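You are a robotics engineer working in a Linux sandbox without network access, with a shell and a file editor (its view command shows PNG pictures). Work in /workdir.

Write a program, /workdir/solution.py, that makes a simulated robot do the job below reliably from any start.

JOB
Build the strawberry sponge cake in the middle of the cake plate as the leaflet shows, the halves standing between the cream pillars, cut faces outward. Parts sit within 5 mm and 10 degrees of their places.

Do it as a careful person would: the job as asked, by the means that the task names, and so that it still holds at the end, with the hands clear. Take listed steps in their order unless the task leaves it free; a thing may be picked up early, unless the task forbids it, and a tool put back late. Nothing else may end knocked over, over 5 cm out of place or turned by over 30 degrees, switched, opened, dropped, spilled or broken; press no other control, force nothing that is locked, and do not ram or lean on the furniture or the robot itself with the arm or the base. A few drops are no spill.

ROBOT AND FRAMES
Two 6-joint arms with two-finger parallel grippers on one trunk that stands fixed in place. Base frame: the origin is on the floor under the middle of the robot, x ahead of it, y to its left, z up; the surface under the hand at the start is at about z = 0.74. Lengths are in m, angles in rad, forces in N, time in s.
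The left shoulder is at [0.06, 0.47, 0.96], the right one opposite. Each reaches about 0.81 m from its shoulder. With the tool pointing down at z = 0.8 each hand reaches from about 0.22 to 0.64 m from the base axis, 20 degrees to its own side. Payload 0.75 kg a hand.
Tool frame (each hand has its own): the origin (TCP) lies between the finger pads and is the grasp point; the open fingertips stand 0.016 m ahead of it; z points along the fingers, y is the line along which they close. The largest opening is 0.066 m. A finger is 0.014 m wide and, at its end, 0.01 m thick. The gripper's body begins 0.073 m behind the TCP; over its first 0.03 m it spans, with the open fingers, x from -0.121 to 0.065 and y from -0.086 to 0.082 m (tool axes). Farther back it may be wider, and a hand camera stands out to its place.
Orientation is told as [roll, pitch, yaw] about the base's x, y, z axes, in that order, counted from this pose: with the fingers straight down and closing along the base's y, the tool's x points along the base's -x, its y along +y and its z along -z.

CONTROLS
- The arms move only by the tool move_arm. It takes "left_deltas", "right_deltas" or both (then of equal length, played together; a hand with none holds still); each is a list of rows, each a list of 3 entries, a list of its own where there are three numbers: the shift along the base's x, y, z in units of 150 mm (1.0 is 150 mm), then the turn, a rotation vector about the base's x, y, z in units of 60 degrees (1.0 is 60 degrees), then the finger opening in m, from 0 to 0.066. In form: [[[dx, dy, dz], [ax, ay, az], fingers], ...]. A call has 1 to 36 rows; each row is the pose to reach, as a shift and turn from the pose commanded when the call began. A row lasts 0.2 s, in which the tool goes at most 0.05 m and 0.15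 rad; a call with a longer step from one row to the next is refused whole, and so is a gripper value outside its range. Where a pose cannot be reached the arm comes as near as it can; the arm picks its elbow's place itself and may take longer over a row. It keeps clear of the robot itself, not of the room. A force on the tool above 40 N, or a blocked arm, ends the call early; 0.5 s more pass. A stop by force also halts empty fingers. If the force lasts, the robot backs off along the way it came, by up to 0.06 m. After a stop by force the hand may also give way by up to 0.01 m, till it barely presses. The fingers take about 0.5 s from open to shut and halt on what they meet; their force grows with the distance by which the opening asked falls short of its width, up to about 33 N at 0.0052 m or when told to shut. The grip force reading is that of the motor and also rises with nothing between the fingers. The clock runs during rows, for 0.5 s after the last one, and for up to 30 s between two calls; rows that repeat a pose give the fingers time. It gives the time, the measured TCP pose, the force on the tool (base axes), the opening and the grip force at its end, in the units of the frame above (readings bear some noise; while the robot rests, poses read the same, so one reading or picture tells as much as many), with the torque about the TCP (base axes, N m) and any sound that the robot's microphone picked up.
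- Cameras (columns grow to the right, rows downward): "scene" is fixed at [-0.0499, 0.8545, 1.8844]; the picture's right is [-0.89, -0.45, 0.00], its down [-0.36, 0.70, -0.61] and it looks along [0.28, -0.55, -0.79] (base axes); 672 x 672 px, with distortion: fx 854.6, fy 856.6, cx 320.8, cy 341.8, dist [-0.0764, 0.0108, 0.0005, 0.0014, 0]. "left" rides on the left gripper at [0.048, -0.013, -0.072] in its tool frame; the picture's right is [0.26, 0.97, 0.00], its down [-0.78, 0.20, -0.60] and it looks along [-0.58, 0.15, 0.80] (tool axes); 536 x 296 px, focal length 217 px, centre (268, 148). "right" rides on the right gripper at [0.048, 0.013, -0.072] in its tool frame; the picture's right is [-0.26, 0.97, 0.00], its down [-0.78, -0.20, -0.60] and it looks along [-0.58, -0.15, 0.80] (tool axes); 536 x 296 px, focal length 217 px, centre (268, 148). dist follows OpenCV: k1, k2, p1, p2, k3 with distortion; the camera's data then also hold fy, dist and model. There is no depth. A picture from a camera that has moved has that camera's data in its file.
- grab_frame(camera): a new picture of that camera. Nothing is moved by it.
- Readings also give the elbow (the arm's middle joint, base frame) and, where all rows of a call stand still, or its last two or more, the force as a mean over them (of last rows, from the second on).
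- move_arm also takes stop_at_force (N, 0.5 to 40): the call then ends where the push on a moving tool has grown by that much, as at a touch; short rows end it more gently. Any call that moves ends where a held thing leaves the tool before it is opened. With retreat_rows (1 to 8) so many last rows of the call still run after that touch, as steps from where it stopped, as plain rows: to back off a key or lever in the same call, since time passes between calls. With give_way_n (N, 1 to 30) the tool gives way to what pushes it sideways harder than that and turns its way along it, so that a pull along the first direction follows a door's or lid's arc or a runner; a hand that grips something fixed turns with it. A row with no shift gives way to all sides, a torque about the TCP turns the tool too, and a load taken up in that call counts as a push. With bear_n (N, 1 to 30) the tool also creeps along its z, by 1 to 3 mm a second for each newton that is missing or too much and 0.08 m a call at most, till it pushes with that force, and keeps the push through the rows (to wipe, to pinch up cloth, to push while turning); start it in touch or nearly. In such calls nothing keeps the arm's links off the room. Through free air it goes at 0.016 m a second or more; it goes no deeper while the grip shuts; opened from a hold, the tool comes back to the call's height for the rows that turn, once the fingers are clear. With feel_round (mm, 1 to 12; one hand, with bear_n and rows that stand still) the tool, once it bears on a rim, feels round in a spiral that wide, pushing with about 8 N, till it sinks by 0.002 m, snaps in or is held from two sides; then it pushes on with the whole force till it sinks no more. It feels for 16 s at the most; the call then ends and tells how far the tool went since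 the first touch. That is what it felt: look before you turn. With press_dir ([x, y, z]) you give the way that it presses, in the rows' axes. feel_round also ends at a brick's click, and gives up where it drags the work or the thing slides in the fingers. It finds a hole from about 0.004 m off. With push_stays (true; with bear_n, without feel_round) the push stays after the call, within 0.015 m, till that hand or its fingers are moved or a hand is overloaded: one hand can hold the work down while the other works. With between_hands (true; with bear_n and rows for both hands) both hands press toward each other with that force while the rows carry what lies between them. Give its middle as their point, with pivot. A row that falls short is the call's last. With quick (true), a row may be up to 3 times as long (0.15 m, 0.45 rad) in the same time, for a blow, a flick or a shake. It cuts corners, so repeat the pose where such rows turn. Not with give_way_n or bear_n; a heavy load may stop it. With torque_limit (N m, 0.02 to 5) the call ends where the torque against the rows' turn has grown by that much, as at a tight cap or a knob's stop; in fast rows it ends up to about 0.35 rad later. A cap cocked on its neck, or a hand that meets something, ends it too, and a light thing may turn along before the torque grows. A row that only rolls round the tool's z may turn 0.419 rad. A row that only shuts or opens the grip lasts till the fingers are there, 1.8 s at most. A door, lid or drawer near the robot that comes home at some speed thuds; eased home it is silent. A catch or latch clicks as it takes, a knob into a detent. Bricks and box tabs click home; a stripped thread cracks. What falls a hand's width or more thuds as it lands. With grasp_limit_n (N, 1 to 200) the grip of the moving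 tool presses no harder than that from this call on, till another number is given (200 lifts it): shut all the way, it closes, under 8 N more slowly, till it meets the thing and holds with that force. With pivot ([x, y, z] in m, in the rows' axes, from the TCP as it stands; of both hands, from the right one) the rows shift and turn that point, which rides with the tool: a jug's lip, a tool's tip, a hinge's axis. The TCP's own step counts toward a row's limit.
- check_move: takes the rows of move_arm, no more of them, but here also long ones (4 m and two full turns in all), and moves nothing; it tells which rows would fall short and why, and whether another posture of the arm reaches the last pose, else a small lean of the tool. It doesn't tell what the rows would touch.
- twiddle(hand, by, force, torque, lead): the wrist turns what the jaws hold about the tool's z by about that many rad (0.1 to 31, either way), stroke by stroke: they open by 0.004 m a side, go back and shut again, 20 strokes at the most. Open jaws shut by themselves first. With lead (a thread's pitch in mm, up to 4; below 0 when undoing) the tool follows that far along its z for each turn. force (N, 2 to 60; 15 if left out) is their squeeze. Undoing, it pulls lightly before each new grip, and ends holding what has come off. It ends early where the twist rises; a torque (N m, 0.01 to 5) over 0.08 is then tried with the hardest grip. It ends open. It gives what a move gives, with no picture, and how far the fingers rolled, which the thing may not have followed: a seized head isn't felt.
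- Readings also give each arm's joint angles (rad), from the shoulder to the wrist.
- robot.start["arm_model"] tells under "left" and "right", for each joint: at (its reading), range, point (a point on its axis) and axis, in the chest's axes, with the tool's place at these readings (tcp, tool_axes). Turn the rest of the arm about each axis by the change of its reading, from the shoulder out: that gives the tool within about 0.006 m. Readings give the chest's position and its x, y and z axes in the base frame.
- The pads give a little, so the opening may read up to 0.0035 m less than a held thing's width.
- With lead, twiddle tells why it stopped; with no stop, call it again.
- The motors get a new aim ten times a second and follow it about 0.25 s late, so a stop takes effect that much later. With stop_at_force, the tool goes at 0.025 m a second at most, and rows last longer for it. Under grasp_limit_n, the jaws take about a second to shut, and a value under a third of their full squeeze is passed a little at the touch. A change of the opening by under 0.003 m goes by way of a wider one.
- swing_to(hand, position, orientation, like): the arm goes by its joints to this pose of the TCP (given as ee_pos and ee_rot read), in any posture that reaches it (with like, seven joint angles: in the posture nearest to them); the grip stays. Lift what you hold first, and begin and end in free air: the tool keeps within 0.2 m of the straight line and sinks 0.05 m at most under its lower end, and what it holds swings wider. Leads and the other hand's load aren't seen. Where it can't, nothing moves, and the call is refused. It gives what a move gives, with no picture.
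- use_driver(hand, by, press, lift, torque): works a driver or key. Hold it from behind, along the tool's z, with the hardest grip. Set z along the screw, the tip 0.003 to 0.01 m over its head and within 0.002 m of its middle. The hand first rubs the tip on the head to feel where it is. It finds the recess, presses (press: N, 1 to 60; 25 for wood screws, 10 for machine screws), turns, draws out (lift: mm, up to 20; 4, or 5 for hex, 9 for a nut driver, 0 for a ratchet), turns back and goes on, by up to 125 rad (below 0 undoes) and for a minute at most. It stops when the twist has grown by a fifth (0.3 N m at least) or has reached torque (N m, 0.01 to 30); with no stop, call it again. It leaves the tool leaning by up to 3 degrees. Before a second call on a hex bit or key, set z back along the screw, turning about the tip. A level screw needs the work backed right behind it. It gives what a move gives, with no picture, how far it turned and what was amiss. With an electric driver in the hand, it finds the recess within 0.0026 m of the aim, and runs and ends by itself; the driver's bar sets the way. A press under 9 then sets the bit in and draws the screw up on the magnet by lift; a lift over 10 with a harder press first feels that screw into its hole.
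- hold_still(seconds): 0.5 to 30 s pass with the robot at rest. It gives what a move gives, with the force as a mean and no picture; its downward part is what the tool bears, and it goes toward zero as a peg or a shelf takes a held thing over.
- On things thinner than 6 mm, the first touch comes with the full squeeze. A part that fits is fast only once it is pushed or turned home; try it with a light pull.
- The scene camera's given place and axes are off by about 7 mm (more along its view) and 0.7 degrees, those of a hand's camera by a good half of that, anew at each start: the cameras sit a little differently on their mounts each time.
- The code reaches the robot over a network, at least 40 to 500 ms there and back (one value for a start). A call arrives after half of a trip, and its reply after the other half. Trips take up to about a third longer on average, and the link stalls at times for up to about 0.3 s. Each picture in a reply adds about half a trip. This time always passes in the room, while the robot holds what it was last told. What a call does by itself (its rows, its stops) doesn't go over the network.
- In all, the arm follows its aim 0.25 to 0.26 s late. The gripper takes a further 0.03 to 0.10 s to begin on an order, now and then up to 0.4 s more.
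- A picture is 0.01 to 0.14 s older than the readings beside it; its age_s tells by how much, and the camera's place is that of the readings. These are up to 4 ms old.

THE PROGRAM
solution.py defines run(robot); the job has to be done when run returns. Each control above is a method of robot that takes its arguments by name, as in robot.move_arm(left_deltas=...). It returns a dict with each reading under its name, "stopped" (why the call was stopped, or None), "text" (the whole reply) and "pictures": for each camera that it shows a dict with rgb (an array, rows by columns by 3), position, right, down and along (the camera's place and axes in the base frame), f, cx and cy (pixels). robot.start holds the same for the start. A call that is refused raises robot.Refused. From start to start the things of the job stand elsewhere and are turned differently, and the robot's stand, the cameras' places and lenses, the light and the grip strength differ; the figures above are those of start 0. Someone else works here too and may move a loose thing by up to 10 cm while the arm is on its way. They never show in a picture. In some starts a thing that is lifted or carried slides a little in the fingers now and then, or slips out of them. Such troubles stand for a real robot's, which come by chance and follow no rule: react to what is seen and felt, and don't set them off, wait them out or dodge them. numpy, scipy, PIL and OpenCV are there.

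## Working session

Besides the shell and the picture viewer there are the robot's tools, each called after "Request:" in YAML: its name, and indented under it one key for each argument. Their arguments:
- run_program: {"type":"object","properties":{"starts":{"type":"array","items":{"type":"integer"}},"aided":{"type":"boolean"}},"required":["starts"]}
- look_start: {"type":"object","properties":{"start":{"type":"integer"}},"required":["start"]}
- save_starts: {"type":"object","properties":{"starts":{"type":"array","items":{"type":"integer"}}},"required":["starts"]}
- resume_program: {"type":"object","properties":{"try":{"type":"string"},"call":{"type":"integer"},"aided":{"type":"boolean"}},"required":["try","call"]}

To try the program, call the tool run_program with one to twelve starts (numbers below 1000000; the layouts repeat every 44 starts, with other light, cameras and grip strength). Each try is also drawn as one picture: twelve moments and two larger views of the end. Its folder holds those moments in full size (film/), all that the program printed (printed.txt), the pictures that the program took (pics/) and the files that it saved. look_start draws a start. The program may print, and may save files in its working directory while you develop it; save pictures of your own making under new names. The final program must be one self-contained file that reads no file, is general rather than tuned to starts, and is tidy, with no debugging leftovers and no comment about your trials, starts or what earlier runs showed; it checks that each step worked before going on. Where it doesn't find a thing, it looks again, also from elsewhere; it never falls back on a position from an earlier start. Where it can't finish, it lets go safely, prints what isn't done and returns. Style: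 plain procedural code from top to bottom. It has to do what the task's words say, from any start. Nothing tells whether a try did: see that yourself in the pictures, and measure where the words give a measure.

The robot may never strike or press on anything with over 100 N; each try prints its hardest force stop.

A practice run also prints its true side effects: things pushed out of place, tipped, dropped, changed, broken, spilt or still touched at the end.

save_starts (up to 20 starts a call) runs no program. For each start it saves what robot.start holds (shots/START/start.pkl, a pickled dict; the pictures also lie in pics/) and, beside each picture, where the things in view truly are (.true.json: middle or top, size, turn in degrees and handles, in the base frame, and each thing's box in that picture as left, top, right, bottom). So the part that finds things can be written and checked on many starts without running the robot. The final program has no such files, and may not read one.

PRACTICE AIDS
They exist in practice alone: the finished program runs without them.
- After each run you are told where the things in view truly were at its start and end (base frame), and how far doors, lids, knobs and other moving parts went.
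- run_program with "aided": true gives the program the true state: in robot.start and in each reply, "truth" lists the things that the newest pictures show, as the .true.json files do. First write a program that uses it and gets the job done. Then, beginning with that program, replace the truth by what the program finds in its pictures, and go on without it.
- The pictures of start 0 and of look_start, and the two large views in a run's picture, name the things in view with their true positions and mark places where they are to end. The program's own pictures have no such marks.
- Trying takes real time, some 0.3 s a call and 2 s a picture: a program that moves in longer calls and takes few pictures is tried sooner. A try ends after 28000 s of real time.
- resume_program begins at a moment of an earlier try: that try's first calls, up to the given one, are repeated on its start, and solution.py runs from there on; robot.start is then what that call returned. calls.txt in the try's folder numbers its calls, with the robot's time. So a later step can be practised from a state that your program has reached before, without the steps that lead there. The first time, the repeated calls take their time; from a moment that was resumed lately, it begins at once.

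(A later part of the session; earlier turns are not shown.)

```bash
cd /workdir; cat src/30_motion.py src/40_camera.py
```

```text
# ---------------------------------------------------------------- motion

def sag(q):
    """By how much the soft joints must be led to bear the arm's weight."""
    upper, fore = np.sin(q[1] + KINK), np.sin(q[1] + q[2])
    return 1e-3 * np.array([0, -11 * (upper + fore), -8 * fore, 8 * fore * np.sin(q[3]) * np.sin(q[4]), 0, 0])


def command_for(hand, q):
    """The pose to command for the joints to read q, ahead of sag and friction."""
    return forward(hand, q + sag(q) + FRICTION_LAG * world.arm[hand].moving, NO_ERRORS)


def renew_command(hand):
    """Takes the arm to rest where the robot's own commanded pose puts it."""
    world.arm[hand].command = command_for(hand, joints(hand))


def send(hand, poses, **options):
    """Plays the commanded poses as rows, minding the grip; tells whether they all ran."""
    arm = world.arm[hand]
    for first in range(0, len(poses), 20):
        part, (p0, R0) = poses[first:first + 20], arm.command
        rows = [[((p - p0) / 0.15).tolist(), (turn_between(R0, R) / SIXTH).tolist(), arm.opening] for p, R in part]
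        world.reply = world.robot.move_arm(**{hand + "_deltas": rows}, **options)
        arm.command, (p, R) = part[-1], read_pose(hand)
        ran = not world.reply["stopped"] and length(p - part[-1][0]) < 0.07 and length(turn_between(R, part[-1][1])) < 0.2
        if not ran:
            log("ASTRAY", (p - arm.command[0]) * 1e3, np.degrees(turn_between(R, arm.command[1])))
            renew_command(hand)
        if arm.hop and abs(gap(hand) - arm.hop.grip.width) > arm.hop.grip.play:
            log("BAD GRIP", gap(hand))
            raise Lost("the %s is not held as it should be" % arm.hop.thing.kind)
        if not ran:
            return False
    return True


def drive(hand, path):
    """Follows a path of joint angles, one to a row."""
    arm = world.arm[hand]
    poses, before, run = [arm.command], joints(hand), np.zeros(6)
    for q in path:
        run = np.where(run * (q - before) > 0, run, 0) + q - before
        arm.moving, before = np.where(np.abs(run) > 0.002, np.sign(run), arm.moving), q
        (p0, R0), (p, R) = poses[-1], command_for(hand, q)
        twist = turn_between(R0, R)
        count = int(max(length(p - p0) / 0.049, length(twist) / 0.147)) + 1
        poses += [(p0 + (p - p0) * k, rotation(twist * k) @ R0) for k in np.arange(1, count + 1) / count]
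    return send(hand, poses[1:] + poses[-1:])


def paced(hand, path, step):
    """Spaces a dense joint path into rows of at most step, starting and ending gently."""
    p, R = forward(hand, path)
    cost = np.maximum(length(np.diff(p, axis=0)) / step, length(turn_between(R[:-1], R[1:])) / 0.135)
    done = np.r_[0, np.cumsum(cost + 1e-9)]
    speed = np.ones(int(done[-1] + 2.2))
    speed[0], speed[-1] = 0.5, 0.3
    marks = np.cumsum(speed) / speed.sum() * done[-1]
    return np.stack([np.interp(marks, done, angles) for angles in path.T], -1)


def straight(hand, start, end):
    share = np.linspace(0, 1, 12)[:, None]
    return inverse(hand, start[0] + share * (end[0] - start[0]),
                   rotation(share * turn_between(start[1], end[1])) @ start[1])


def trim(hand, p, R, gain):
    """Learns from where the free hand has come to rest; returns by how much it missed p."""
    arm, (p_now, R_now) = world.arm[hand], tool(hand)
    arm.command = arm.command[0] - gain * (p - p_now), rotation(-gain * turn_between(R_now, R)) @ arm.command[1]
    return p - p_now


def glide(hand, p, R, step=0.012, gain=0.0):
    """A straight move; returns by how much the hand missed p."""
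    path = straight(hand, tool(hand), (p, R))
    ran = drive(hand, paced(hand, path, step))
    return trim(hand, *forward(hand, path[-1]), gain * ran)


def travel(hand, p, R):
    """Goes to a pose through the air, over whatever is in the way."""
    for _ in range(3):
        p0, R0 = tool(hand)
        ends = hand_room(hand, np.array([p0, p]), np.array([R0, R]))
        for height in np.arange(min(p0[2], p[2]), 1.12, 0.02):
            up, down = (np.r_[a[:2], max(a[2], height)] for a in (p0, p))
            across = np.linspace(inverse(hand, up, R0), inverse(hand, down, R), 40)
            share = np.linspace(0, 1, 40)
            margin = np.minimum(0.05, 0.2 * np.minimum(share, 1 - share) * length(p - p0) + 0.025)
            if (hand_room(hand, *forward(hand, across)) > np.minimum(margin, max(0.02, ends.min() - 0.005))).all():
                break
        legs = [straight(hand, (p0, R0), (up, R0))] if up[2] > p0[2] + 0.001 else []
        legs += [across] + ([straight(hand, (down, R), (p, R))] if down[2] > p[2] + 0.001 else [])
        if drive(hand, np.vstack([paced(hand, leg, 0.036) for leg in legs])):
            trim(hand, *forward(hand, legs[-1][-1]), 0.5)
            return
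        p0, R0 = tool(hand)
        glide(hand, p0 + 0.04 * UP, R0)
    raise Lost("the %s arm is blocked" % hand)


def use(hand):
    """Parks every arm but this one on its own side."""
    for other in HANDS:
        if other != hand and not world.arm[other].parked:
            travel(other, np.array([0.26, 0.5 * SIDE[other], 1.03]), attitude(0.0, 0.0))
        world.arm[other].parked = other != hand


def fingers(hand, opening, **options):
    """Opens or shuts the fingers; returns how far apart they end."""
    arm = world.arm[hand]
    arm.opening = float(opening)
    send(hand, [arm.command] * 2, **options)
    return gap(hand)


# ---------------------------------------------------------------- cameras

def picture_axes(picture):
    return np.array([picture["right"], picture["down"], picture["along"]]).T


def camera_pose(hand, q, errors):
    """Where the camera truly is when the joints read q."""
    shift, axes = world.arm[hand].mount
    p, R = forward(hand, q, errors)
    return p + R @ (shift + errors[MOUNT_SHIFT]), R @ rotation(errors[MOUNT_TURN]) @ axes


def project(view, points):
    local = (points - view.p) @ view.R
    return local[..., :2] / np.maximum(local[..., 2:], 0.004) * view.f + view.centre


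def snap(hand):
    """A picture of a hand's camera, as colour maps that are blank where the fingers are."""
    arm, picture = world.arm[hand], world.robot.grab_frame(camera=hand)["pictures"][hand]
    R = picture_axes(picture) @ arm.mount[1].T
    view = Record(hand=hand, f=picture["f"], centre=np.array([picture["cx"], picture["cy"]]),
                  q=readings(hand, picture["position"] - R @ arm.mount[0], R))
    view.p, view.R = camera_pose(hand, view.q, arm.errors)
    light = np.log(picture["rgb"].astype(np.float32) + 12)
    blind = np.zeros(light.shape[:2], np.uint8)
    for sign in (1, -1):
        points = place(*forward(hand, view.q), finger(gap(hand), sign))
        cv2.fillConvexPoly(blind, cv2.convexHull(project(view, points).astype(np.int32)), 1)
    light[cv2.dilate(blind, np.ones((13, 13), np.uint8)) > 0] = np.nan
    r, g, b = np.moveaxis(light, -1, 0)
    view.maps = {"red": r - g + 0.6 * (b - g), "green": g - r + 0.6 * (g - b), "dark": -r, "wood": g - b}
    return view


def sample(view, colour, pixels):
    return map_coordinates(view.maps[colour], [pixels[..., 1], pixels[..., 0]], order=1, cval=np.nan)


def colour_at(view, colour, points):
    return sample(view, colour, project(view, points))


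def average(values, axis=0, doubt=0.0):
    """The mean of the values that were seen, drawn toward zero where few were."""
    values = np.asarray(values)
    return np.nansum(values, axis) / (np.isfinite(values).sum(axis) + doubt + 1e-9)


def in_sight(eye, points, obstacles):
    ray = (eye - points)[..., None, :]
    offset, rise = obstacles[:, :2] - points[..., None, :2], obstacles[:, 3] - points[..., None, 2]
    share = np.clip((offset * ray[..., :2]).sum(-1) / (length(ray[..., :2]) ** 2 + 1e-9), 0, rise / ray[..., 2])
    return ~((length(offset - share[..., None] * ray[..., :2]) < obstacles[:, 2] - 0.002) & (rise > 0.003)).any(-1)


def ground_grid(around, reach, step):
    x, y = (np.arange(c - r, c + r + step / 2, step) for c, r in zip(around[:2], np.broadcast_to(reach, 2)))
    return np.stack(np.broadcast_arrays(x[:, None], y, around[2]), -1)


def best_of(candidates, scores):
    index = np.unravel_index(np.argmax(scores), scores.shape)
    return candidates[index], scores[index]


# ---------------------------------------------------------------- plate and sponges

def border_score(views, points, normals, coarseness):
    """How well wood shows outside a border and none inside it."""
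    shift = (0.002 + 0.008 * coarseness) * normals
    return np.mean([np.clip(np.nan_to_num(colour_at(view, "wood", points + shift) - colour_at(view, "wood", points - shift)),
                            -0.3, 0.3).mean(-1) for view in views], 0)


def spot_plate(views, near, reach):
    """Roughly where the plate is, going by its edge."""
    grid, normals = ground_grid(np.r_[near[:2], PLATE_TOP], reach, 0.01), outward(np.arange(32) * np.pi / 16)
    return best_of(grid, border_score(views, grid[..., None, :] + 0.11 * normals, normals, 2.5))[0]


def plate_votes(view, grid, step):
    """How well a thin green ring of the plate's size shows round each point of the grid."""
    top = np.nan_to_num(colour_at(view, "green", grid), nan=0.0).astype(np.float32)
    ridge = np.clip(top - cv2.medianBlur(top, 5), 0, 0.1) * (top > -0.15)
    offsets = length(ground_grid(np.zeros(3), 0.1, step)) - KINDS["plate"].circles[0][3]
    ring, halo = np.exp(-(offsets / 0.004) ** 2), np.exp(-(offsets / 0.01) ** 2)
    return cv2.filter2D(ridge, -1, ring / ring.sum() - halo / halo.sum(), borderType=cv2.BORDER_CONSTANT)


def find_plate(views, near):
    grid = ground_grid(np.r_[near[:2], PLATE_TOP], 0.15, 0.002)
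    votes = np.mean([plate_votes(view, grid, 0.002) for view in views], 0)
    p, score = best_of(grid[50:-50, 50:-50], votes[50:-50, 50:-50])
    return new_thing("plate", np.r_[p[:2], TABLE]), score


def band_votes(view, p, R):
    """How well the pink band of a sponge shows, point by point, for each of these poses."""
    eye = (view.p - p)[:, None] @ R
    ring = 0.079 * outward(bearing(eye) + np.linspace(-1, 1, 9))
    below, low, high, above = (colour_at(view, "red", place(p, R, ring + z * UP)) for z in (-0.005, 0.006, 0.016, 0.027))
    return np.where(unit(eye - ring)[..., 2] < 0.92, np.clip(np.minimum(low - below, high - above), -0.05, 0.15), np.nan)


def find_sponge(kind, views, near, reach, lean=0.0):
    """A sponge within reach of a point, other than those that are known; lean is how much it may be tilted."""
    def score(p, R, coarseness):
        votes = average(np.hstack([band_votes(view, p, R) for view in views]), 1, doubt=5)
        for other in sponges():
            votes[length(p - other.p) < 0.055] = 0
        return votes

    p = ground_grid(near, reach, 0.002 if lean else 0.004).reshape(-1, 3)
    R = rotation(dice.normal(size=p.shape) * (lean, lean, 0))
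    if world.trays:
        p[:, 2] = floor_under(p, for_sponge=True) + 0.08 * length(R[:, :2, 2])
    p, R, best = search(score, p, R, np.array([0.006, 0.006, 0.03 * lean, 0.4 * lean, 0.4 * lean, 0]))
    return new_thing(kind, p, R), best


def nest_score(view, sponge, R):
    rings = np.vstack([lathe([(radius, z)]) + (x, y, 0) for x, y, z, radius, _, _ in KINDS[sponge.kind].circles[2:]])
    return np.clip(colour_at(view, "red", place(sponge.p, R, rings)), 0, 0.4)


def pillar_score(view, sponge, R):
    pillars = np.vstack([PILLAR + foot for foot in six(0.064, 0)])
    pixels, normals = outline(view, place(sponge.p, R, pillars).reshape(-1, len(PILLAR), 3), 48)
    step = sample(view, "dark", pixels + 1.2 * normals) - sample(view, "dark", pixels - 1.2 * normals)
    return np.minimum(np.abs(step), 0.25).reshape(len(R), -1)


def find_yaw(views, sponge):
    """Turns the sponge's record by the least angle that matches its pillars or nests to the pictures."""
    top_score = pillar_score if sponge.kind == "pillared sponge" else nest_score
    R = sponge.R @ turn(2, np.radians(np.arange(-30, 30, 0.5)))
    scores = average(np.hstack([top_score(view, sponge, R) for view in views]), 1)
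    sponge.R = R[gaussian_filter1d(scores, 2, mode="wrap").argmax()]


def trace(view, thing, reach):
    """Finds the thing's circles in a picture, at most reach pixels from where they are expected."""
    rays, circles, scales = [], [], []
    steps = np.arange(-reach - 6, reach + 6.1, 0.25)
    for x, y, z, radius, colour, look in KINDS[thing.kind].circles:
        ring = outward(np.linspace(0, 2 * np.pi, max(12, int(800 * radius)), endpoint=False))
        points, out = place(thing.p, thing.R, radius * ring + (x, y, z)), ring @ thing.R.T
        pixels = project(view, points)
        across = unit(project(view, points + 1e-4 * np.cross(thing.R[:, 2], out)) - pixels)[:, ::-1] * (1, -1)
        scale = 1e4 * (across * (project(view, points + 1e-4 * out) - pixels)).sum(-1)
        across *= np.sign(scale)[:, None]
        profile = sample(view, colour, pixels[:, None] + across[:, None] * steps[:, None])
        soft = gaussian_filter1d(profile, 3, axis=1, truncate=2)
        if look == "line":
            response = soft - np.maximum(np.roll(soft, 12, 1), np.roll(soft, -12, 1))
        elif look == "rope":
            response = gaussian_filter1d(profile, 8, axis=1, truncate=2) - gaussian_filter1d(profile, 24, axis=1, truncate=1)
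        else:
            response = (np.roll(soft, 3, 1) - np.roll(soft, -3, 1)) * (-1 if look == "top" else 1)
        response = response[:, 24:-24]
        best = response.argmax(1)
        good = (response.max(1) > 0.04) & (best > 0) & (best < response.shape[1] - 1)
        good &= in_sight(view.p, points, posts(without=thing)) & (length(points - view.p) < 0.5)
        if look in ("top", "foot"):
            good &= (unit(view.p - points) * out).sum(-1) > 0.35
        found = pixels + across * steps[24:-24][best, None]
        rays.append(np.c_[(found - view.centre) / view.f, np.ones(len(found))][good])
        circles.append(np.tile((x, y, z, radius), (good.sum(), 1)))
        scales.append(np.abs(scale[good]))
    return Record(view=view, thing=thing, rays=np.vstack(rays), circles=np.vstack(circles), scales=np.hstack(scales))


def misfit(sighting, camera, pose):
    """By how many pixels the traced points miss their circles."""
    eye, rays = (camera[0] - pose[0]) @ pose[1], sighting.rays @ camera[1].T @ pose[1]
    points = eye + rays * ((sighting.circles[:, 2] - eye[2]) / rays[:, 2])[:, None]
    return (length(points[:, :2] - sighting.circles[:, :2]) - sighting.circles[:, 3]) * sighting.scales


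def adjust(sightings, tolerance, hands=()):
    """Fits the things, and the errors of these hands, to the sightings; returns how many points fit in each."""
    things = list({id(s.thing): s.thing for s in sightings}.values())
    views = list({id(s.view): s.view for s in sightings}.values())
    freedoms = np.eye(6) if things[0].fallen else np.eye(6)[[0, 1, 5]]
    count = len(things) * len(freedoms)

    def unpack(x):
        moves, errors = x[:count].reshape(len(things), -1) @ freedoms, dict(zip(hands, x[count:].reshape(-1, len(NO_ERRORS))))
        poses = {id(t): (t.p + move[:3], rotation(move[3:]) @ t.R) for t, move in zip(things, moves)}
        cameras = {id(v): camera_pose(v.hand, v.q, errors[v.hand]) if v.hand in hands else (v.p, v.R) for v in views}
        return poses, cameras, errors

    def misfits(x):
        poses, cameras, _ = unpack(x)
        return [misfit(s, cameras[id(s.view)], poses[id(s.thing)]) for s in sightings]

    likely = np.hstack([np.full(count, 0.3)] + [LIKELY_ERRORS] * len(hands))
    x = np.hstack([np.zeros(count)] + [world.arm[hand].errors for hand in hands])
    for _ in range(4):
        miss = np.hstack(misfits(x))
        slopes = np.stack([(np.hstack(misfits(x + 1e-6 * e)) - miss) / 1e-6 for e in np.eye(len(x))], -1)
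        step = np.zeros(len(x))
        for _ in range(8):
            weighted = slopes.T / (1 + ((miss + slopes @ step) / tolerance) ** 2) / 9
            step = -np.linalg.solve(weighted @ slopes + np.diag(likely ** -2), weighted @ miss + x / likely ** 2)
        x += step
        if np.abs(step).max() < 0.003:
            break
    counts = np.array([(np.abs(miss) < 1.5).sum() for miss in misfits(x)])
    poses, cameras, errors = unpack(x)
    for thing in things:
        thing.p, thing.R = poses[id(thing)]
    for view in views:
        view.p, view.R = cameras[id(view)]
    for hand in hands:
        world.arm[hand].errors = errors[hand]
    return counts
```

```bash
cd /workdir; cat src/50_parts.py src/55_look.py
```

```text
# ---------------------------------------------------------------- small parts, trays and leaflet

def search(score, p, R, spread, rounds=10):
    """Breeds the poses (p, R) toward the best score(p, R, coarseness); returns the best one and its score."""
    for k in range(rounds):
        coarseness = 0.72 ** k
        best = np.repeat(np.argsort(-score(p, R, coarseness))[:max(4, 20 - 3 * k)], max(6, 2 * k))
        moves = dice.normal(size=(len(best), 6)) * spread * coarseness
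        moves[np.r_[True, np.diff(best) != 0]] = 0
        p, R = p[best] + moves[:, :3], rotation(moves[:, 3:]) @ R[best]
    scores = score(p, R, 0.0)
    return p[scores.argmax()], R[scores.argmax()], scores.max()


def outline(view, points, count=32):
    """Evenly spaced pixels on the outline of each convex body, and the outward normals there."""
    pixels = project(view, points)
    compass = outward(np.arange(24) * np.pi / 12)[:, :2]
    corners = np.take_along_axis(pixels, (compass @ np.swapaxes(pixels, 1, 2)).argmax(-1)[..., None], 1)
    sides = np.roll(corners, -1, 1) - corners
    ends = np.cumsum(length(sides), 1)
    marks = ends[:, -1:] * (np.arange(count) + 0.5) / count
    rows, side = np.arange(len(points))[:, None], (ends[:, None] < marks[..., None]).sum(-1)
    along = unit(sides[rows, side])
    return corners[rows, side] + sides[rows, side] - along * (ends[rows, side] - marks)[..., None], along[..., ::-1] * (1, -1)


def contrast(view, colour, points, coarseness):
    """How much more of the colour lies inside each body's outline than outside it, point by point."""
    pixels, normals = outline(view, points)
    width = 1.2 + 0.004 * coarseness * view.f / length(points[0, 0] - view.p)
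    inside, outside = (np.clip(sample(view, colour, pixels + k * width * normals), 0, 0.8) for k in (-1, 1))
    return np.tanh(2 * (inside - outside))


def floor_under(p, for_sponge=False):
    """The height of what lies under these points; a sponge rests on the other's pillars."""
    floor = np.full(p.shape[:-1], TABLE)
    for tray in world.trays:
        floor = np.where(over_rim(tray, p) < 0, TRAY_FLOOR, floor)
    for thing in world.things:
        if thing.kind in ("plate", "pedestal") or "sponge" in thing.kind:
            shape = KINDS[thing.kind].posts
            top = thing.p[2] + (shape[:, 2].max() if for_sponge else shape[0, 2])
            floor = np.where(length((p - thing.p)[..., :2]) < shape[0, 3], np.maximum(floor, top), floor)
    return floor


def match(kind, views, p, R, coarseness=0.0, stuck=False):
    """How well the pictures show a part with its middle at each of these poses; of a stuck one, only the head shows."""
    return np.mean([average(contrast(view, colour, place(p, R, points - middle(kind)), coarseness), -1, doubt=4)
                    for view in views for colour, points in KINDS[kind].bodies[:1 if stuck else 2]], 0)


def shows(views, thing):
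    """Whether the core of a small part has its colour in all these pictures."""
    colour, points = KINDS[thing.kind].bodies[0]
    core = place(centre(thing), thing.R, 0.65 * (points - middle(thing.kind)))
    strengths = [colour_at(view, colour, core) for view in views]
    return all((strength > 0.5).sum() >= 0.7 * np.isfinite(strength).sum() for strength in strengths)


def fit_part(kind, views, near, doubt, way, like=np.eye(3), yaw_doubt=np.pi):
    """The pose of a part with its middle near a point: "resting" tilted as in like, "leaning" anyhow, or "stuck" in a hole."""
    points, leaning = hull(kind) - middle(kind), way == "leaning"

    def above_floor(p, R):
        return p[..., 2] + (R[..., 2, :] @ points.T).min(-1) - floor_under(p)

    def rest(p, R):
        return p - above_floor(p, R)[..., None] * UP if way == "resting" else p

    def score(p, R, coarseness):
        afloat = np.maximum(0, np.abs(above_floor(p, R)) - 0.005) * leaning
        return match(kind, views, rest(p, R), R, coarseness, way == "stuck") - 20 * afloat

    free = np.array([1, 1, way != "resting", leaning, leaning, 1])
    R = turn(2, yaw_doubt * dice.uniform(-1, 1, 200)) @ like
    if leaning:
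        R = np.vstack([Rotation.random(600, dice).as_matrix(), rotation(0.15 * dice.normal(size=(200, 3))) @ R])
    p = near + dice.normal(size=(len(R), 3)) * free[:3] * doubt
    if leaning:
        p -= above_floor(p, R)[:, None] * UP
    p, R, best = search(score, p, R, free * ([0.003] * 3 + [0.3] * 3), 12 if leaning else 10)
    p = rest(p, R)
    if KINDS[kind].spins > 1:
        R = turn(2, bearing(R[:, 2])) @ turn(1, np.arccos(min(1, R[2, 2])))
    thing = new_thing(kind, p - R @ middle(kind), R)
    thing.score = best
    return thing


def fit_toppled(kind, views, near, doubt):
    """The pose of a part that is not upright: lying flat, unless leaning on something fits clearly better."""
    flat = max((fit_part(kind, views, near, doubt, "resting", R) for R in turn(1, KINDS[kind].lies)), key=lambda fit: fit.score)
    leaning = fit_part(kind, views, near, doubt, "leaning", flat.R, 0.1)
    log("toppled %.2f %.2f" % (flat.score, leaning.score))
    return leaning if leaning.score > flat.score + 0.06 else flat


def unhidden(view, points):
    """Whether points can be seen past the sponges and what may stand on them; on a sponge, past its pillars and hub."""
    bulk = np.reshape([(*sponge.p[:2], 0.08, posts_of(sponge)[:, 3].max()) for sponge in sponges()], (-1, 4))
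    seen, aboard = in_sight(view.p, points, bulk), (length(points[:, None, :2] - bulk[:, :2]) < 0.08).any(1)
    seen[aboard] = in_sight(view.p, points[aboard], np.vstack([posts_of(sponge) for sponge in sponges()]))
    return seen


def colour_spots(views, colour, height):
    """Points at a height over the table where all pictures agree on a strong colour, the largest spots first."""
    grid = ground_grid(np.array([world.back - 0.21, 0, 0]), (0.21, 0.72), 0.003)
    grid[..., 2] = floor_under(grid) + height
    votes = []
    for view in views:
        strength = np.clip((colour_at(view, colour, grid) - 0.25) / 0.3, 0, 1)
        strength[length(grid - view.p) > 0.6] = np.nan
        seen = np.isfinite(strength)
        strength[seen] = np.where(unhidden(view, grid[seen]), strength[seen], np.nan)
        votes.append(strength)
    agreed = (average(votes, doubt=0.45) > 0.72) & (grid[..., 0] > world.front - 0.01)
    size = cv2.GaussianBlur(agreed.astype(np.float32), (0, 0), 2)
    spots = []
    while size.max() > 0.2:
        spots.append(best_of(grid, size)[0])
        size[length((grid - spots[-1])[..., :2]) < 0.024] = 0
    return spots


def best_views(views, point, count):
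    """The nearest pictures that show the point."""
    ring = point + 0.015 * outward(np.arange(6) * SIXTH)
    shown = [view for view in views
             if (np.isfinite(colour_at(view, "red", ring)) & unhidden(view, ring)).mean() > 0.8]
    return sorted(shown, key=lambda view: length(view.p - point))[:count]


def find_tray(views, near, reach):
    along = np.linspace(-0.85, 0.85, 14)[:, None]
    normals = np.repeat(outward(np.arange(4) * np.pi / 2), len(along), 0)
    rim = (normals + np.tile(along, (4, 1)) * np.cross(UP, normals)) * np.r_[TRAY_HALF, 0]
    p = ground_grid(np.r_[near[:2], TRAY_RIM - 0.002], reach, 0.01).reshape(-1, 3)
    p, R, score = search(lambda p, R, coarseness: border_score(views, place(p, R, rim), place(0 * p, R, normals), coarseness),
                         p, turn(2, np.zeros(len(p))), np.array([0.008, 0.008, 0, 0, 0, 0.03]))
    return Record(p=p, R=R, score=score)


def find_wood_end(views, start, direction):
    """The x at which the table's wood ends, going from start ahead (1) or back (-1)."""
    grid = ground_grid(np.r_[start[:2] + (0.2 * direction, 0), TABLE], (0.2, 0.12), 0.004)
    wood = np.median(average([colour_at(view, "wood", grid) for view in views]), 1)[::direction]
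    steps = gaussian_filter1d(wood, 1.5, order=1)
    return grid[::direction, 0, 0][np.argmax(steps < 0.5 * steps.min()) + 1]


# ---------------------------------------------------------------- looking

def viewpoints(hand, target, distance, aims, without):
    """Free hand poses that put the target at one of the aims in the picture, the lines of view, and how hidden it is."""
    shift, axes = world.arm[hand].mount
    heading, tilt, aim = (a.ravel() for a in np.meshgrid(np.arange(-180, 180, 20), np.arange(-30, 61, 15), range(len(aims))))
    R = attitude(np.radians(heading), np.radians(tilt))
    gaze = unit(np.c_[np.array(aims) * (SIDE[hand], 1), np.ones(len(aims))]) @ axes.T
    line = (R @ gaze[aim, :, None])[..., 0]
    eye = target - distance * line
    p = eye - R @ shift
    good = reachable(hand, p, R) & (line[:, 2] < -0.45) & (p[:, 2] > (TABLE if world.trays else ABOVE_ALL))
    good[good] = hand_room(hand, p[good], R[good]) > 0.025
    spots = target + 0.01 * np.vstack([np.eye(3), -np.eye(3)[:2]])
    hidden = 1 - in_sight(eye[good, None], spots, posts(without)).mean(-1)
    return p[good], R[good], line[good], hidden


def look(hand, target, distance, aims, steepness, without=None, count=2):
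    """Takes pictures of the target from different sides, with as little travel as may be."""
    use(hand)
    stretches = np.array([1, 1.3, 1.7, 2.2])
    options = [viewpoints(hand, target, distance * stretch, aims, without) for stretch in stretches]
    p, R, line, hidden = (np.concatenate(column) for column in zip(*options))
    if not len(p):
        raise Unfinished("the %s hand cannot look at %s" % (hand, target.round(2)))
    farther = np.repeat(stretches, [len(option[0]) for option in options])
    views = []
    for _ in range(count):
        cost = (0.6 * np.abs(inverse(hand, p, R) - joints(hand)).max(-1) + 2.5 * np.abs(line[:, 2] + steepness)
                + 15 * np.maximum(0, -line[:, 2] - steepness - 0.07) + 3 * hidden + 2 * farther + 0.2 * dice.random(len(p)))
        for view in views:
            cost += 10 * np.maximum(0, 0.55 - length(line - unit(target - view.p)))
        travel(hand, p[cost.argmin()], R[cost.argmin()])
        views.append(snap(hand))
    return views


def look_across(view, target):
    """The other hand's picture of what a hand holds, taken across the line of that hand's own view."""
    other, body = HANDS[view.hand == "left"], new_thing("hand", *tool(view.hand))
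    world.things.append(body)
    try:
        options = [viewpoints(other, target, distance, CLOSE_AIMS + CAKE_AIMS, body) for distance in (0.19, 0.23, 0.27, 0.32)]
        p, R, line, hidden = (np.concatenate(column) for column in zip(*options))
        if not len(p):
            return []
        best = np.argmin(3 * (line @ unit(target - view.p)) ** 2 - 4 * line[:, 2] + 8 * length(p - target) + 3 * hidden
                         + 0.6 * np.abs(inverse(other, p, R) - joints(other)).max(-1))
        world.arm[other].parked = False
        travel(other, p[best], R[best])
        views = [snap(other)]
        use(view.hand)
        return views
    finally:
        forget(body)


def look_all_round(hand, target, count):
    """Takes pictures of the target in postures that differ as much as may be."""
    use(hand)
    options = [viewpoints(hand, target, distance, WIDE_AIMS, None) for distance in (0.19, 0.25, 0.31)]
    p, R, _, _ = (np.concatenate(column) for column in zip(*options))
    q = inverse(hand, p, R)
    spread = q * (2, 1, 1, 1, 1, 0.6)
    chosen = [int(np.argmin(length(p - target) + np.abs(q[:, 5])))] if len(p) else []
    while 0 < len(chosen) < count:
        gaps = length(spread[:, None] - spread[chosen]).min(1)
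        chosen.append(int(np.argmax(np.where(np.abs(q[:, 5]) < 2.2, gaps, 0))))
    views = []
    for k in sorted(chosen, key=lambda k: q[k, 5]):
        travel(hand, p[k], R[k])
        views.append(snap(hand))
    return views


def overview(hand, askew=0.0):
    """Pictures of this hand's side of the table, from high up; askew turns the hand for a fresh look."""
    use(hand)
    fingers(hand, WIDEST)
    views = []
    for x, y, heading, tilt in OVERVIEW:
        travel(hand, np.array([x, y * SIDE[hand], 1.02]), attitude(np.radians(heading * SIDE[hand]) + askew, np.radians(tilt)))
        views.append(snap(hand))
    return views
```

```bash
cd /workdir; cat src/57_find.py src/70_carry.py
```

```text
# ---------------------------------------------------------------- knowing where things are

def the(kind):
    return known(kind)[0]


def calibrate(views, near):
    """Finds each arm's errors from the plate's rings in pictures from many sides."""
    sightings = []
    for view in views:
        seen, score = find_plate([view], near)
        if score > 0.003:
            sightings.append(trace(view, seen, 6))
    log("calibrate", near, [sum(s.view.hand == hand for s in sightings) for hand in HANDS])
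    if min(sum(s.view.hand == hand for s in sightings) for hand in HANDS) < 4:
        raise Lost("the plate")
    plate = new_thing("plate", np.median([s.thing.p for s in sightings], 0))
    for sighting in sightings:
        sighting.thing = plate
    adjust(sightings, 20, HANDS)
    adjust(sightings, 2, HANDS)
    adjust([trace(view, plate, 4) for view in views], 1, HANDS)
    return plate


def look_at_sponge(hand, p, without):
    use(hand)
    fingers(hand, WIDEST)
    return look(hand, p + 0.015 * UP, 0.24, CAKE_AIMS, 0.7, without)


def survey(askew):
    """Finds the plate, the sponges and the trays, and calibrates both arms on them; returns the pictures."""
    usual = {hand: np.array([0.58, 0.32 * SIDE[hand], PEDESTAL]) for hand in HANDS}
    world.things, world.trays = [], []
    views = overview("left", askew) + overview("right", askew)
    plate = spot_plate(views, np.array([0.5, 0.0]), 0.24)
    for hand, kind in SPONGES.items():
        sponge, score = find_sponge(kind, [view for view in views if view.hand == hand], usual[hand], 0.18)
        if score < 0.015:
            raise Lost("the " + kind)
        world.things.append(sponge)
    world.back = min(sponge.p[0] for sponge in world.things) + 0.09
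    for hand, kind in SPONGES.items():
        views += look_all_round(hand, plate, 5) + look_at_sponge(hand, the(kind).p, the(kind))
    world.things = [calibrate(views, plate)]
    for hand, kind in SPONGES.items():
        own = [view for view in views if view.hand == hand]
        world.things.append(find_sponge(kind, own, usual[hand], 0.18)[0])
        find_yaw(own[-2:], the(kind))
    for reach in (5, 3, 2):
        counts = adjust([trace(view, thing, reach) for view in views for thing in world.things], reach / 4, HANDS)
    log("survey", counts.reshape(len(views), -1).T, [np.degrees(world.arm[h].errors[:6]) for h in HANDS])
    if counts.reshape(len(views), -1).sum(0).min() < 60:
        raise Lost("the plate or a sponge")
    for hand, kind in SPONGES.items():
        sponge = the(kind)
        tray = find_tray([view for view in views if length(view.p - sponge.p) < 0.5], sponge.p - (0.075, 0, 0), 0.04)
        world.trays.append(tray)
        for fixture, x, y in (("pedestal", 0.075, 0), ("holder", -0.026, -0.099 * SIDE[hand])):
            world.things.append(new_thing(fixture, np.r_[(tray.p + tray.R @ (x, y, 0))[:2], TRAY_FLOOR]))
    between = np.mean([tray.p for tray in world.trays], 0)
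    world.back, world.front = find_wood_end(views, between, 1), find_wood_end(views, between, -1)
    return views


def layers():
    """The plate and the sponges that lie on it, from the bottom up."""
    plate = the("plate")
    return [plate] + [sponge for sponge in sponges() if length((sponge.p - plate.p)[:2]) < 0.065 and not sponge.fallen]


def on_cake(thing):
    return length((centre(thing) - layers()[-1].p)[:2]) < 0.08 and centre(thing)[2] > PLATE_TOP + 0.03


def riders(layer):
    """The small parts that a sponge bears."""
    shifts = [(thing, centre(thing) - layer.p) for thing in world.things if thing.kind in SMALL and "sponge" in layer.kind]
    return [thing for thing, shift in shifts
            if length(shift[:2]) < (0.015 if KINDS[thing.kind].sunk else 0.08) and 0.03 < shift[2] < 0.09]


def missing(kind):
    return KINDS[kind].count - len(known(kind))


def add_parts(views, spots, kinds, way):
    """Takes the spots that look most like a missing part for such parts."""
    fits = [(fit_part(kind, best_views(views, spot, 3), spot, 0.004, way), spot)
            for spot in spots if best_views(views, spot, 1) for kind in kinds if missing(kind) and vacant(spot, kind)]
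    for part, spot in sorted(fits, key=lambda fit: -fit[0].score):
        enough = KINDS[part.kind].sure * (0.65 if on_cake(part) or part.kind == "rose" else 1)
        if way == "stuck":
            enough = 0.25 if length((centre(part) - spot)[:2]) < 0.01 else np.inf
        DEV.fits.append((part.kind, way, part.score, centre(part), missing(part.kind), vacant(centre(part), part.kind)))
        if missing(part.kind) and part.score > enough and vacant(centre(part), part.kind):
            world.things.append(part)


def vacant(p, kind):
    """Whether no known small part of this kind's colour is at a point."""
    alike = [thing for thing in world.things if thing.kind in SMALL and (thing.kind == "pick") == (kind == "pick")]
    return all(length(p - centre(thing)) > (0.03 if thing.kind == "rose" else 0.021) for thing in alike)


def take_stock(views):
    """Drops the loose small parts that the pictures do not bear out, and finds the missing ones."""
    for thing in [thing for thing in world.things if thing.kind in SMALL and not on_cake(thing)]:
        shown = best_views(views, centre(thing), 3)
        if not shows(shown, thing) and match(thing.kind, shown, centre(thing)[None], thing.R[None], 0.5)[0] < 0.15:
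            forget(thing)
    add_parts(views, [holder.p + 0.0775 * UP for holder in known("holder")], ("pick",), "stuck")
    for kind in ("pick", "rose") if len(layers()) == 3 else ():
        add_parts(views, [centre(places(kind)[0])], (kind,), "stuck")
    red = colour_spots(views, "red", 0.014)
    add_parts(views, red, ("half", "berry"), "resting")
    add_parts(views, red, ("rose", "half", "berry"), "leaning")
    add_parts(views, colour_spots(views, "green", 0.008), ("pick",), "leaning")


def search_table(kind):
    """Looks over the whole table, from new sides each time, till all parts of this kind are known."""
    for _ in range(4):
        if not missing(kind):
            return
        hands, askew = sorted(HANDS, key=lambda hand: world.arm[hand].parked), dice.uniform(-0.6, 0.6)
        views = [view for hand in hands for view in overview(hand, askew)]
        views += sight(hands[-1], layers())
        take_stock(views)
        log("stock", [missing(k) for k in SMALL])
    if missing(kind):
        raise Unfinished("a %s cannot be found" % kind)


def fit_round(views, stack):
    """Fits a stack of round things to the pictures; tells whether enough of the circles at its foot and top were found."""
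    for reach in (7, 4, 2):
        if "sponge" in stack[-1].kind:
            find_yaw(views, stack[-1])
        counts = adjust([trace(view, thing, reach) for thing in stack for view in views], reach / 4)
    log("counts", counts)
    counts, top = counts.reshape(len(stack), -1).sum(1), stack[-1]
    band = average(np.hstack([band_votes(view, top.p[None], top.R[None])[0] for view in views]), doubt=2)
    log("band %.3f" % band)
    return counts[0] >= 12 and counts[-1] >= (36 if top.kind == "plate" or band > 0.04 else 120)


def take_along(group, before, after):
    """Moves the records of things that stand on one that has moved."""
    motion = after.R @ before.R.T
    for rider in group:
        rider.p, rider.R = after.p + motion @ (rider.p - before.p), motion @ rider.R


def settle(sponge):
    """Takes a fallen sponge for sound again if it lies level; the halves that it may have struck must be seen anew."""
    if sponge.kind == "nested sponge" and length((sponge.p - the("pillared sponge").p)[:2]) < 0.2:
        for half in known("half"):
            half.seen_by = None
    forget(sponge)
    floor = floor_under(sponge.p, for_sponge=True)
    world.things.append(sponge)
    if sponge.R[2, 2] > 0.995 and abs(sponge.p[2] - floor) < 0.0035:
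        sponge.p, sponge.R, sponge.fallen = np.r_[sponge.p[:2], floor], turn(2, bearing(sponge.R[:, 0])), False


def sight(hand, stack):
    """Measures the plate with its sponges, or one sponge, afresh; looks farther round if it has moved or fallen."""
    before, borne = [new_thing(layer.kind, layer.p, layer.R) for layer in stack], [riders(layer) for layer in stack]
    for attempt in range(6):
        views = look_at_sponge(hand, stack[-1].p, stack[-1])
        if (attempt or not stack[0].fallen) and fit_round(views, stack):
            break
        views += overview(hand, dice.uniform(-0.6, 0.6)) if attempt else []
        for layer in stack:
            forget(layer)
        for layer, old in zip(stack, before):
            layer.fallen = stack[0].kind != "plate"
            if layer.kind == "plate":
                found, _ = find_plate(views, spot_plate(views, old.p, 0.13))
            else:
                found, _ = find_sponge(layer.kind, views, old.p, 0.24 if layer.fallen else 0.13, 0.2 * layer.fallen)
            layer.p, layer.R = found.p, found.R @ turn(2, bearing(old.R[:, 0]))
            world.things.append(layer)
    else:
        raise Unfinished("the %s cannot be found" % stack[-1].kind)
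    log("sight", hand, [(t.kind[:3], (t.p - b.p)[:2] * 1e3, round(np.degrees(bearing(t.R[:, 0])), 1)) for t, b in zip(stack, before)])
    if stack[0].fallen:
        log("FALLEN", stack[0].p * 1e3, "tilt %.1f" % np.degrees(np.arccos(min(1, stack[0].R[2, 2]))))
        settle(stack[0])
    for layer, old, group in zip(stack, before, borne):
        take_along(group, old, layer)
        layer.seen_by = hand
    return views


def examine(hand, thing):
    """Measures a small part in two close pictures."""
    kind, near, shape = thing.kind, centre(thing), KINDS[thing.kind]
    use(hand)
    if kind == "rose":
        fingers(hand, WIDEST)
    views = look(hand, near, 0.15, WIDE_AIMS if kind == "rose" else CLOSE_AIMS, 0.95, thing)
    upright, way = thing.R[2, 2] > 0.98, "stuck" if shape.sunk else "resting"
    found = fit_part(kind, views, near, 0.004, way) if upright else fit_toppled(kind, views, near, 0.004)
    if upright and kind == "half" and on_cake(thing):
        unturned = fit_part(kind, views, near, 0.003, way, turn(2, bearing(thing.R[:, 0])), 0.3)
        log("unturned %.2f %.2f" % (unturned.score, found.score))
        found = unturned if unturned.score > found.score - 0.08 else found
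    if upright and shape.sunk and length((centre(found) - near)[:2]) > 0.01:
        found.score = 0.0
    if found.score < shape.sure + 0.1:
        other = fit_toppled(kind, views, near, 0.008) if upright or shape.sunk else fit_part(kind, views, near, 0.008, way)
        log("other", "%.2f %.2f" % (found.score, other.score), other.R[2, 2])
        if other.score > found.score + 0.08 and (other.R[2, 2] < 0.85 or not upright):
            found = other
    log("examine", hand, kind, "%.2f" % found.score, (centre(found) - near) * 1e3, "tilt %.0f" % np.degrees(np.arccos(min(1, found.R[2, 2]))))
    forget(thing)
    if not vacant(centre(found), kind) or not (found.score > 0.65 * shape.sure or found.score > 0.1 and shows(views, found)):
        raise Lost("a %s is not where it was" % kind)
    thing.p, thing.R, thing.seen_by, thing.views, thing.looks = found.p, found.R, hand, views, thing.looks + 1
    world.things.append(thing)


def measure(hand, thing):
    if thing.kind in SMALL:
        examine(hand, thing)
    else:
        sight(hand, layers() if any(thing is layer for layer in layers()) else [thing])


# ---------------------------------------------------------------- carrying

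def choose_spins(hop):
    """Fixes the tool's pose in the part's frame, and the very pose in which the part is put down."""
    thing, end, shape = hop.thing, hop.end, KINDS[hop.thing.kind]
    hand, hold = HANDS.index(hop.hand), shape.holds[hop.hold]
    here, there = (grip_costs(thing.kind, pose.p, pose.R, thing)[hand, hop.hold] for pose in (thing, end))
    spins = turn(2, np.arange(shape.spins) * 2 * np.pi / shape.spins)
    swing = np.arccos(np.clip((np.einsum("aij,bij->ab", thing.R @ spins, end.R @ spins) - 1) / 2, -1, 1))
    costs = here[:, None] + there + 0.3 * swing
    first, last = np.unravel_index(costs.argmin(), costs.shape)
    if hop.turns is not None:
        first, last = hop.turns
    hop.grip = Record(p=spins[first] @ hold.p, R=spins[first] @ hold.R, width=hold.width, opening=hold.opening, play=0.005)
    hop.end = new_thing(thing.kind, end.p, end.R @ spins[last] @ spins[first].T)


def gripped(pose, grip):
    return pose.p + pose.R @ grip.p, pose.R @ grip.R


def lower(hand, p, R, heights):
    """Comes down to a pose in stages, correcting the aim on the way, till something is in the way; returns the miss."""
    for height in heights[:-1]:
        miss = glide(hand, p + height * UP, R, gain=0.7)
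        DEV.stages.append(miss * 1e3)
        if miss[2] < -0.014:
            return miss - height * UP
    return glide(hand, p + heights[-1] * UP, R, step=0.006)


def confirm_part(view, thing):
    """Tells from a close picture whether a small part has stayed, and refines its place."""
    kind, views, stuck = thing.kind, thing.views + [view], KINDS[thing.kind].sunk and thing.R[2, 2] > 0.98
    spread = np.array([0.001, 0.001, 0, 0, 0, 0.05 * (kind == "half")])
    p, R, _ = search(lambda p, R, coarseness: match(kind, views, p, R, 0, stuck), centre(thing)[None], thing.R[None], spread, 5)
    log("confirm %.2f" % match(kind, [view], p[None], R[None], 0, stuck)[0], (p - centre(thing)) * 1e3, "%.1f" % np.degrees(length(turn_between(thing.R, R))))
    thing.p, thing.R = p - R @ middle(kind), R
    return match(kind, [view], p[None], R[None], 0, stuck)[0] > 0.4 * KINDS[kind].sure


def confirm_sponge(view, sponge):
    """Tells from a close picture whether a sponge has stayed, going by the dark hole in its hub."""
    feet = sponge.p + ground_grid(np.zeros(3), 0.003, 0.0015).reshape(-1, 3)
    top = KINDS[sponge.kind].posts[1, 2]
    hole, hub = (colour_at(view, "dark", place(feet, sponge.R, lathe([(radius, top)]))) for radius in (0.0045, 0.011))
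    log("confirm %.3f" % np.clip(np.nan_to_num(hole - hub), -0.2, 0.2).mean(-1).max())
    return np.clip(np.nan_to_num(hole - hub), -0.2, 0.2).mean(-1).max() > 0.12


def check_stem(hop):
    """Measures with both cameras how a part with a stem sits in the fingers; tells whether it can be stuck in so."""
    hand, grip, kind = hop.hand, hop.grip, hop.thing.kind
    views, (tool_p, tool_R) = [snap(hand)], tool(hand)
    R0 = tool_R @ grip.R.T
    p0, spread = tool_p + R0 @ (middle(kind) - grip.p), np.array([0.0015] * 3 + [0.08] * 3)
    views += look_across(views[0], p0 - 0.5 * R0 @ middle(kind))

    def score(p, R, coarseness):
        unlikely = (length(p - p0) / 0.003) ** 2 + (length(turn_between(R0, R)) / 0.15) ** 2
        return match(kind, views, p, R, coarseness) - 0.015 * np.log1p(unlikely)

    moves = dice.normal(size=(600, 6)) * spread * dice.uniform(0, 3, (600, 1))
    p, R, best = search(score, p0 + moves[:, :3], rotation(moves[:, 3:]) @ R0, spread, 12)
    log("stem %.2f" % best, "was %.2f" % match(kind, views, p0[None], R0[None])[0], len(views), "head", (p - p0) * 1e3 @ tool_R, "turn", np.degrees(turn_between(R0, R)) @ tool_R, "tip", (p - p0 - (R - R0) @ middle(kind)) * 1e3)
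    DEV.held(p0, R0, p, R)
    if best > 0.5 * KINDS[kind].sure:
        grip.p, grip.R = middle(kind) + R.T @ (tool_p - p), R.T @ tool_R
        world.arm[hand].load = (hull(kind) - grip.p) @ grip.R
    p, R = gripped(hop.end, grip)
    return reachable(hand, p, R) and grip_room(hand, p[None], R[None], grip, posts())[0] > -0.008


def let_go(hop, rise):
    arm = world.arm[hop.hand]
    arm.hop, arm.load = None, np.zeros((0, 3))
    fingers(hop.hand, hop.grip.opening)
    p, R = tool(hop.hand)
    glide(hop.hand, p + rise * UP, R)


def leave(thing, p, R, fallen=False):
    """Notes where a part has been left, with whatever it bears."""
    borne = riders(thing)
    take_along(borne, thing, new_thing(thing.kind, p, R))
    for rider in borne:
        rider.seen_by = None
    thing.p, thing.R, thing.seen_by, thing.looks, thing.fallen = p, R, None, 0, fallen
    world.things.append(thing)


def lay_aside(hop):
    """Lowers a part that cannot go to its place: a small one on to a free spot, a sponge on to what is under it."""
    hand, (p, R) = hop.hand, tool(hop.hand)
    points = np.vstack([world.arm[hand].load, finger(gap(hand), 1), finger(gap(hand), -1)])
    if hop.thing.kind in SMALL:
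        attitudes = np.vstack([turn(2, np.arange(12) * np.pi / 6) @ axes for axes in (R, FINGERS_DOWN)])
        spots = free_spots(hop.thing)[:, None] + (HOVER - (attitudes[:, 2] @ points.T).min(-1))[:, None] * UP
        attitudes = np.broadcast_to(attitudes, spots.shape + (3,))
        costs = pose_costs(hand, spots - (HOVER - 0.002) * UP, attitudes, hop.grip, posts())
        costs += 2 * length(spots - p) + 3 * (np.arange(24) >= 12)
        if np.isfinite(costs).any():
            with suppress(Lost):
                travel(hand, best_of(spots, -costs)[0], best_of(attitudes, -costs)[0])
    p, R = tool(hand)
    glide(hand, np.r_[p[:2], floor_under(p, hop.thing.kind not in SMALL) - (points @ R[2]).min()], R)


def empty_hands():
    """Ends a carry that has gone wrong, with the part put down and the hand clear of it."""
    for hand, arm in world.arm.items():
        hop, arm.hop = arm.hop, None
        if hop:
            if len(arm.load) and gap(hand) > 0.003:
                lay_aside(hop)
            p, R = tool(hand)
            R = R @ hop.grip.R.T
            p = p - R @ hop.grip.p
            let_go(hop, 2 * HOVER)
            if hop.thing.kind not in SMALL:
                leave(hop.thing, np.r_[p[:2], floor_under(p, for_sponge=True)], turn(2, bearing(R[:, 0])), True)


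def pick_up(hop, rise):
    hand, thing, grip, arm = hop.hand, hop.thing, hop.grip, world.arm[hop.hand]
    use(hand)
    fingers(hand, grip.opening)
    p, R = gripped(thing, grip)
    travel(hand, p + HOVER * UP, R)
    thing.seen_by = None
    if not (confirm_part if thing.kind in SMALL else confirm_sponge)(snap(hand), thing):
        raise Lost("the %s has moved" % thing.kind)
    p, R = gripped(thing, grip)
    miss = lower(hand, p, R, (0.028, 0.012, 0.0))
    log("grasp", hand, thing.kind, "miss", miss * 1e3, "tilt %.0f" % np.degrees(np.arccos(min(1, -R[2, 2]))), "h %.0f" % (grip.p[2] * 1e3), *DEV.stages[-2:])
    if length(miss) > 0.008:
        world.blocked.append((p, R))
        glide(hand, p + 2 * HOVER * UP, R)
        raise Lost("the fingers cannot get round the " + thing.kind)
    forget(thing)
    arm.hop = hop
    fingers(hand, 0.0, grasp_limit_n=12 if thing.kind in SMALL else 200)
    grip.p = grip.p - thing.R.T @ (miss - R[:, 1] * (miss @ R[:, 1]))
    arm.load = (hull(thing.kind) - grip.p) @ grip.R
    DEV.gap = gap(hand)
    glide(hand, p + rise * UP, R, gain=0.7)


def put_down(hop, heights):
    """Lowers the part and lets it go, unless something stops it short; tells whether it is down."""
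    hand, (p, R) = hop.hand, gripped(hop.end, hop.grip)
    miss = lower(hand, p, R, heights)
    log("put", "miss", miss * 1e3, "gap %.1f %.1f" % (DEV.gap * 1e3, gap(hand) * 1e3), "tilt %.0f" % np.degrees(np.arccos(min(1, -R[2, 2]))), *DEV.stages[-3:])
    if miss[2] < (-0.011 if hop.thing.kind in SMALL else -0.02):
        glide(hand, p + (heights[0] + 0.012) * UP, R)
        return False
    let_go(hop, HOVER)
    leave(hop.thing, hop.end.p, hop.end.R)
    return True


def carry(hop):
    """Takes a part from where it is to the end of the hop."""
    if hop.grip is None:
        choose_spins(hop)
    thing, hand, sunk = hop.thing, hop.hand, KINDS[hop.thing.kind].sunk
    if thing.kind not in SMALL and not thing.fallen and length(hop.end.p - thing.p) < 0.07:
        pick_up(hop, 0.016)
        p, R = gripped(hop.end, hop.grip)
        glide(hand, p + 0.012 * UP, R, gain=0.7)
        if put_down(hop, (0.008, 0.004, -0.002)):
            return
    else:
        pick_up(hop, HOVER + sunk * (thing.R[2, 2] > 0.98))
        sunk *= hop.end.R[2, 2] > 0.98
        DEV.tag += " held"
        for _ in range(3 if sunk else 1):
            p, R = gripped(hop.end, hop.grip)
            travel(hand, p + (sunk + HOVER) * UP, R)
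            if sunk and not check_stem(hop):
                break
            if put_down(hop, (sunk + 0.028, sunk + 0.012, sunk + 0.005, -0.0015)):
                return
    layers()[-1].seen_by = None
    raise Lost("the %s does not go into its place" % thing.kind)
```

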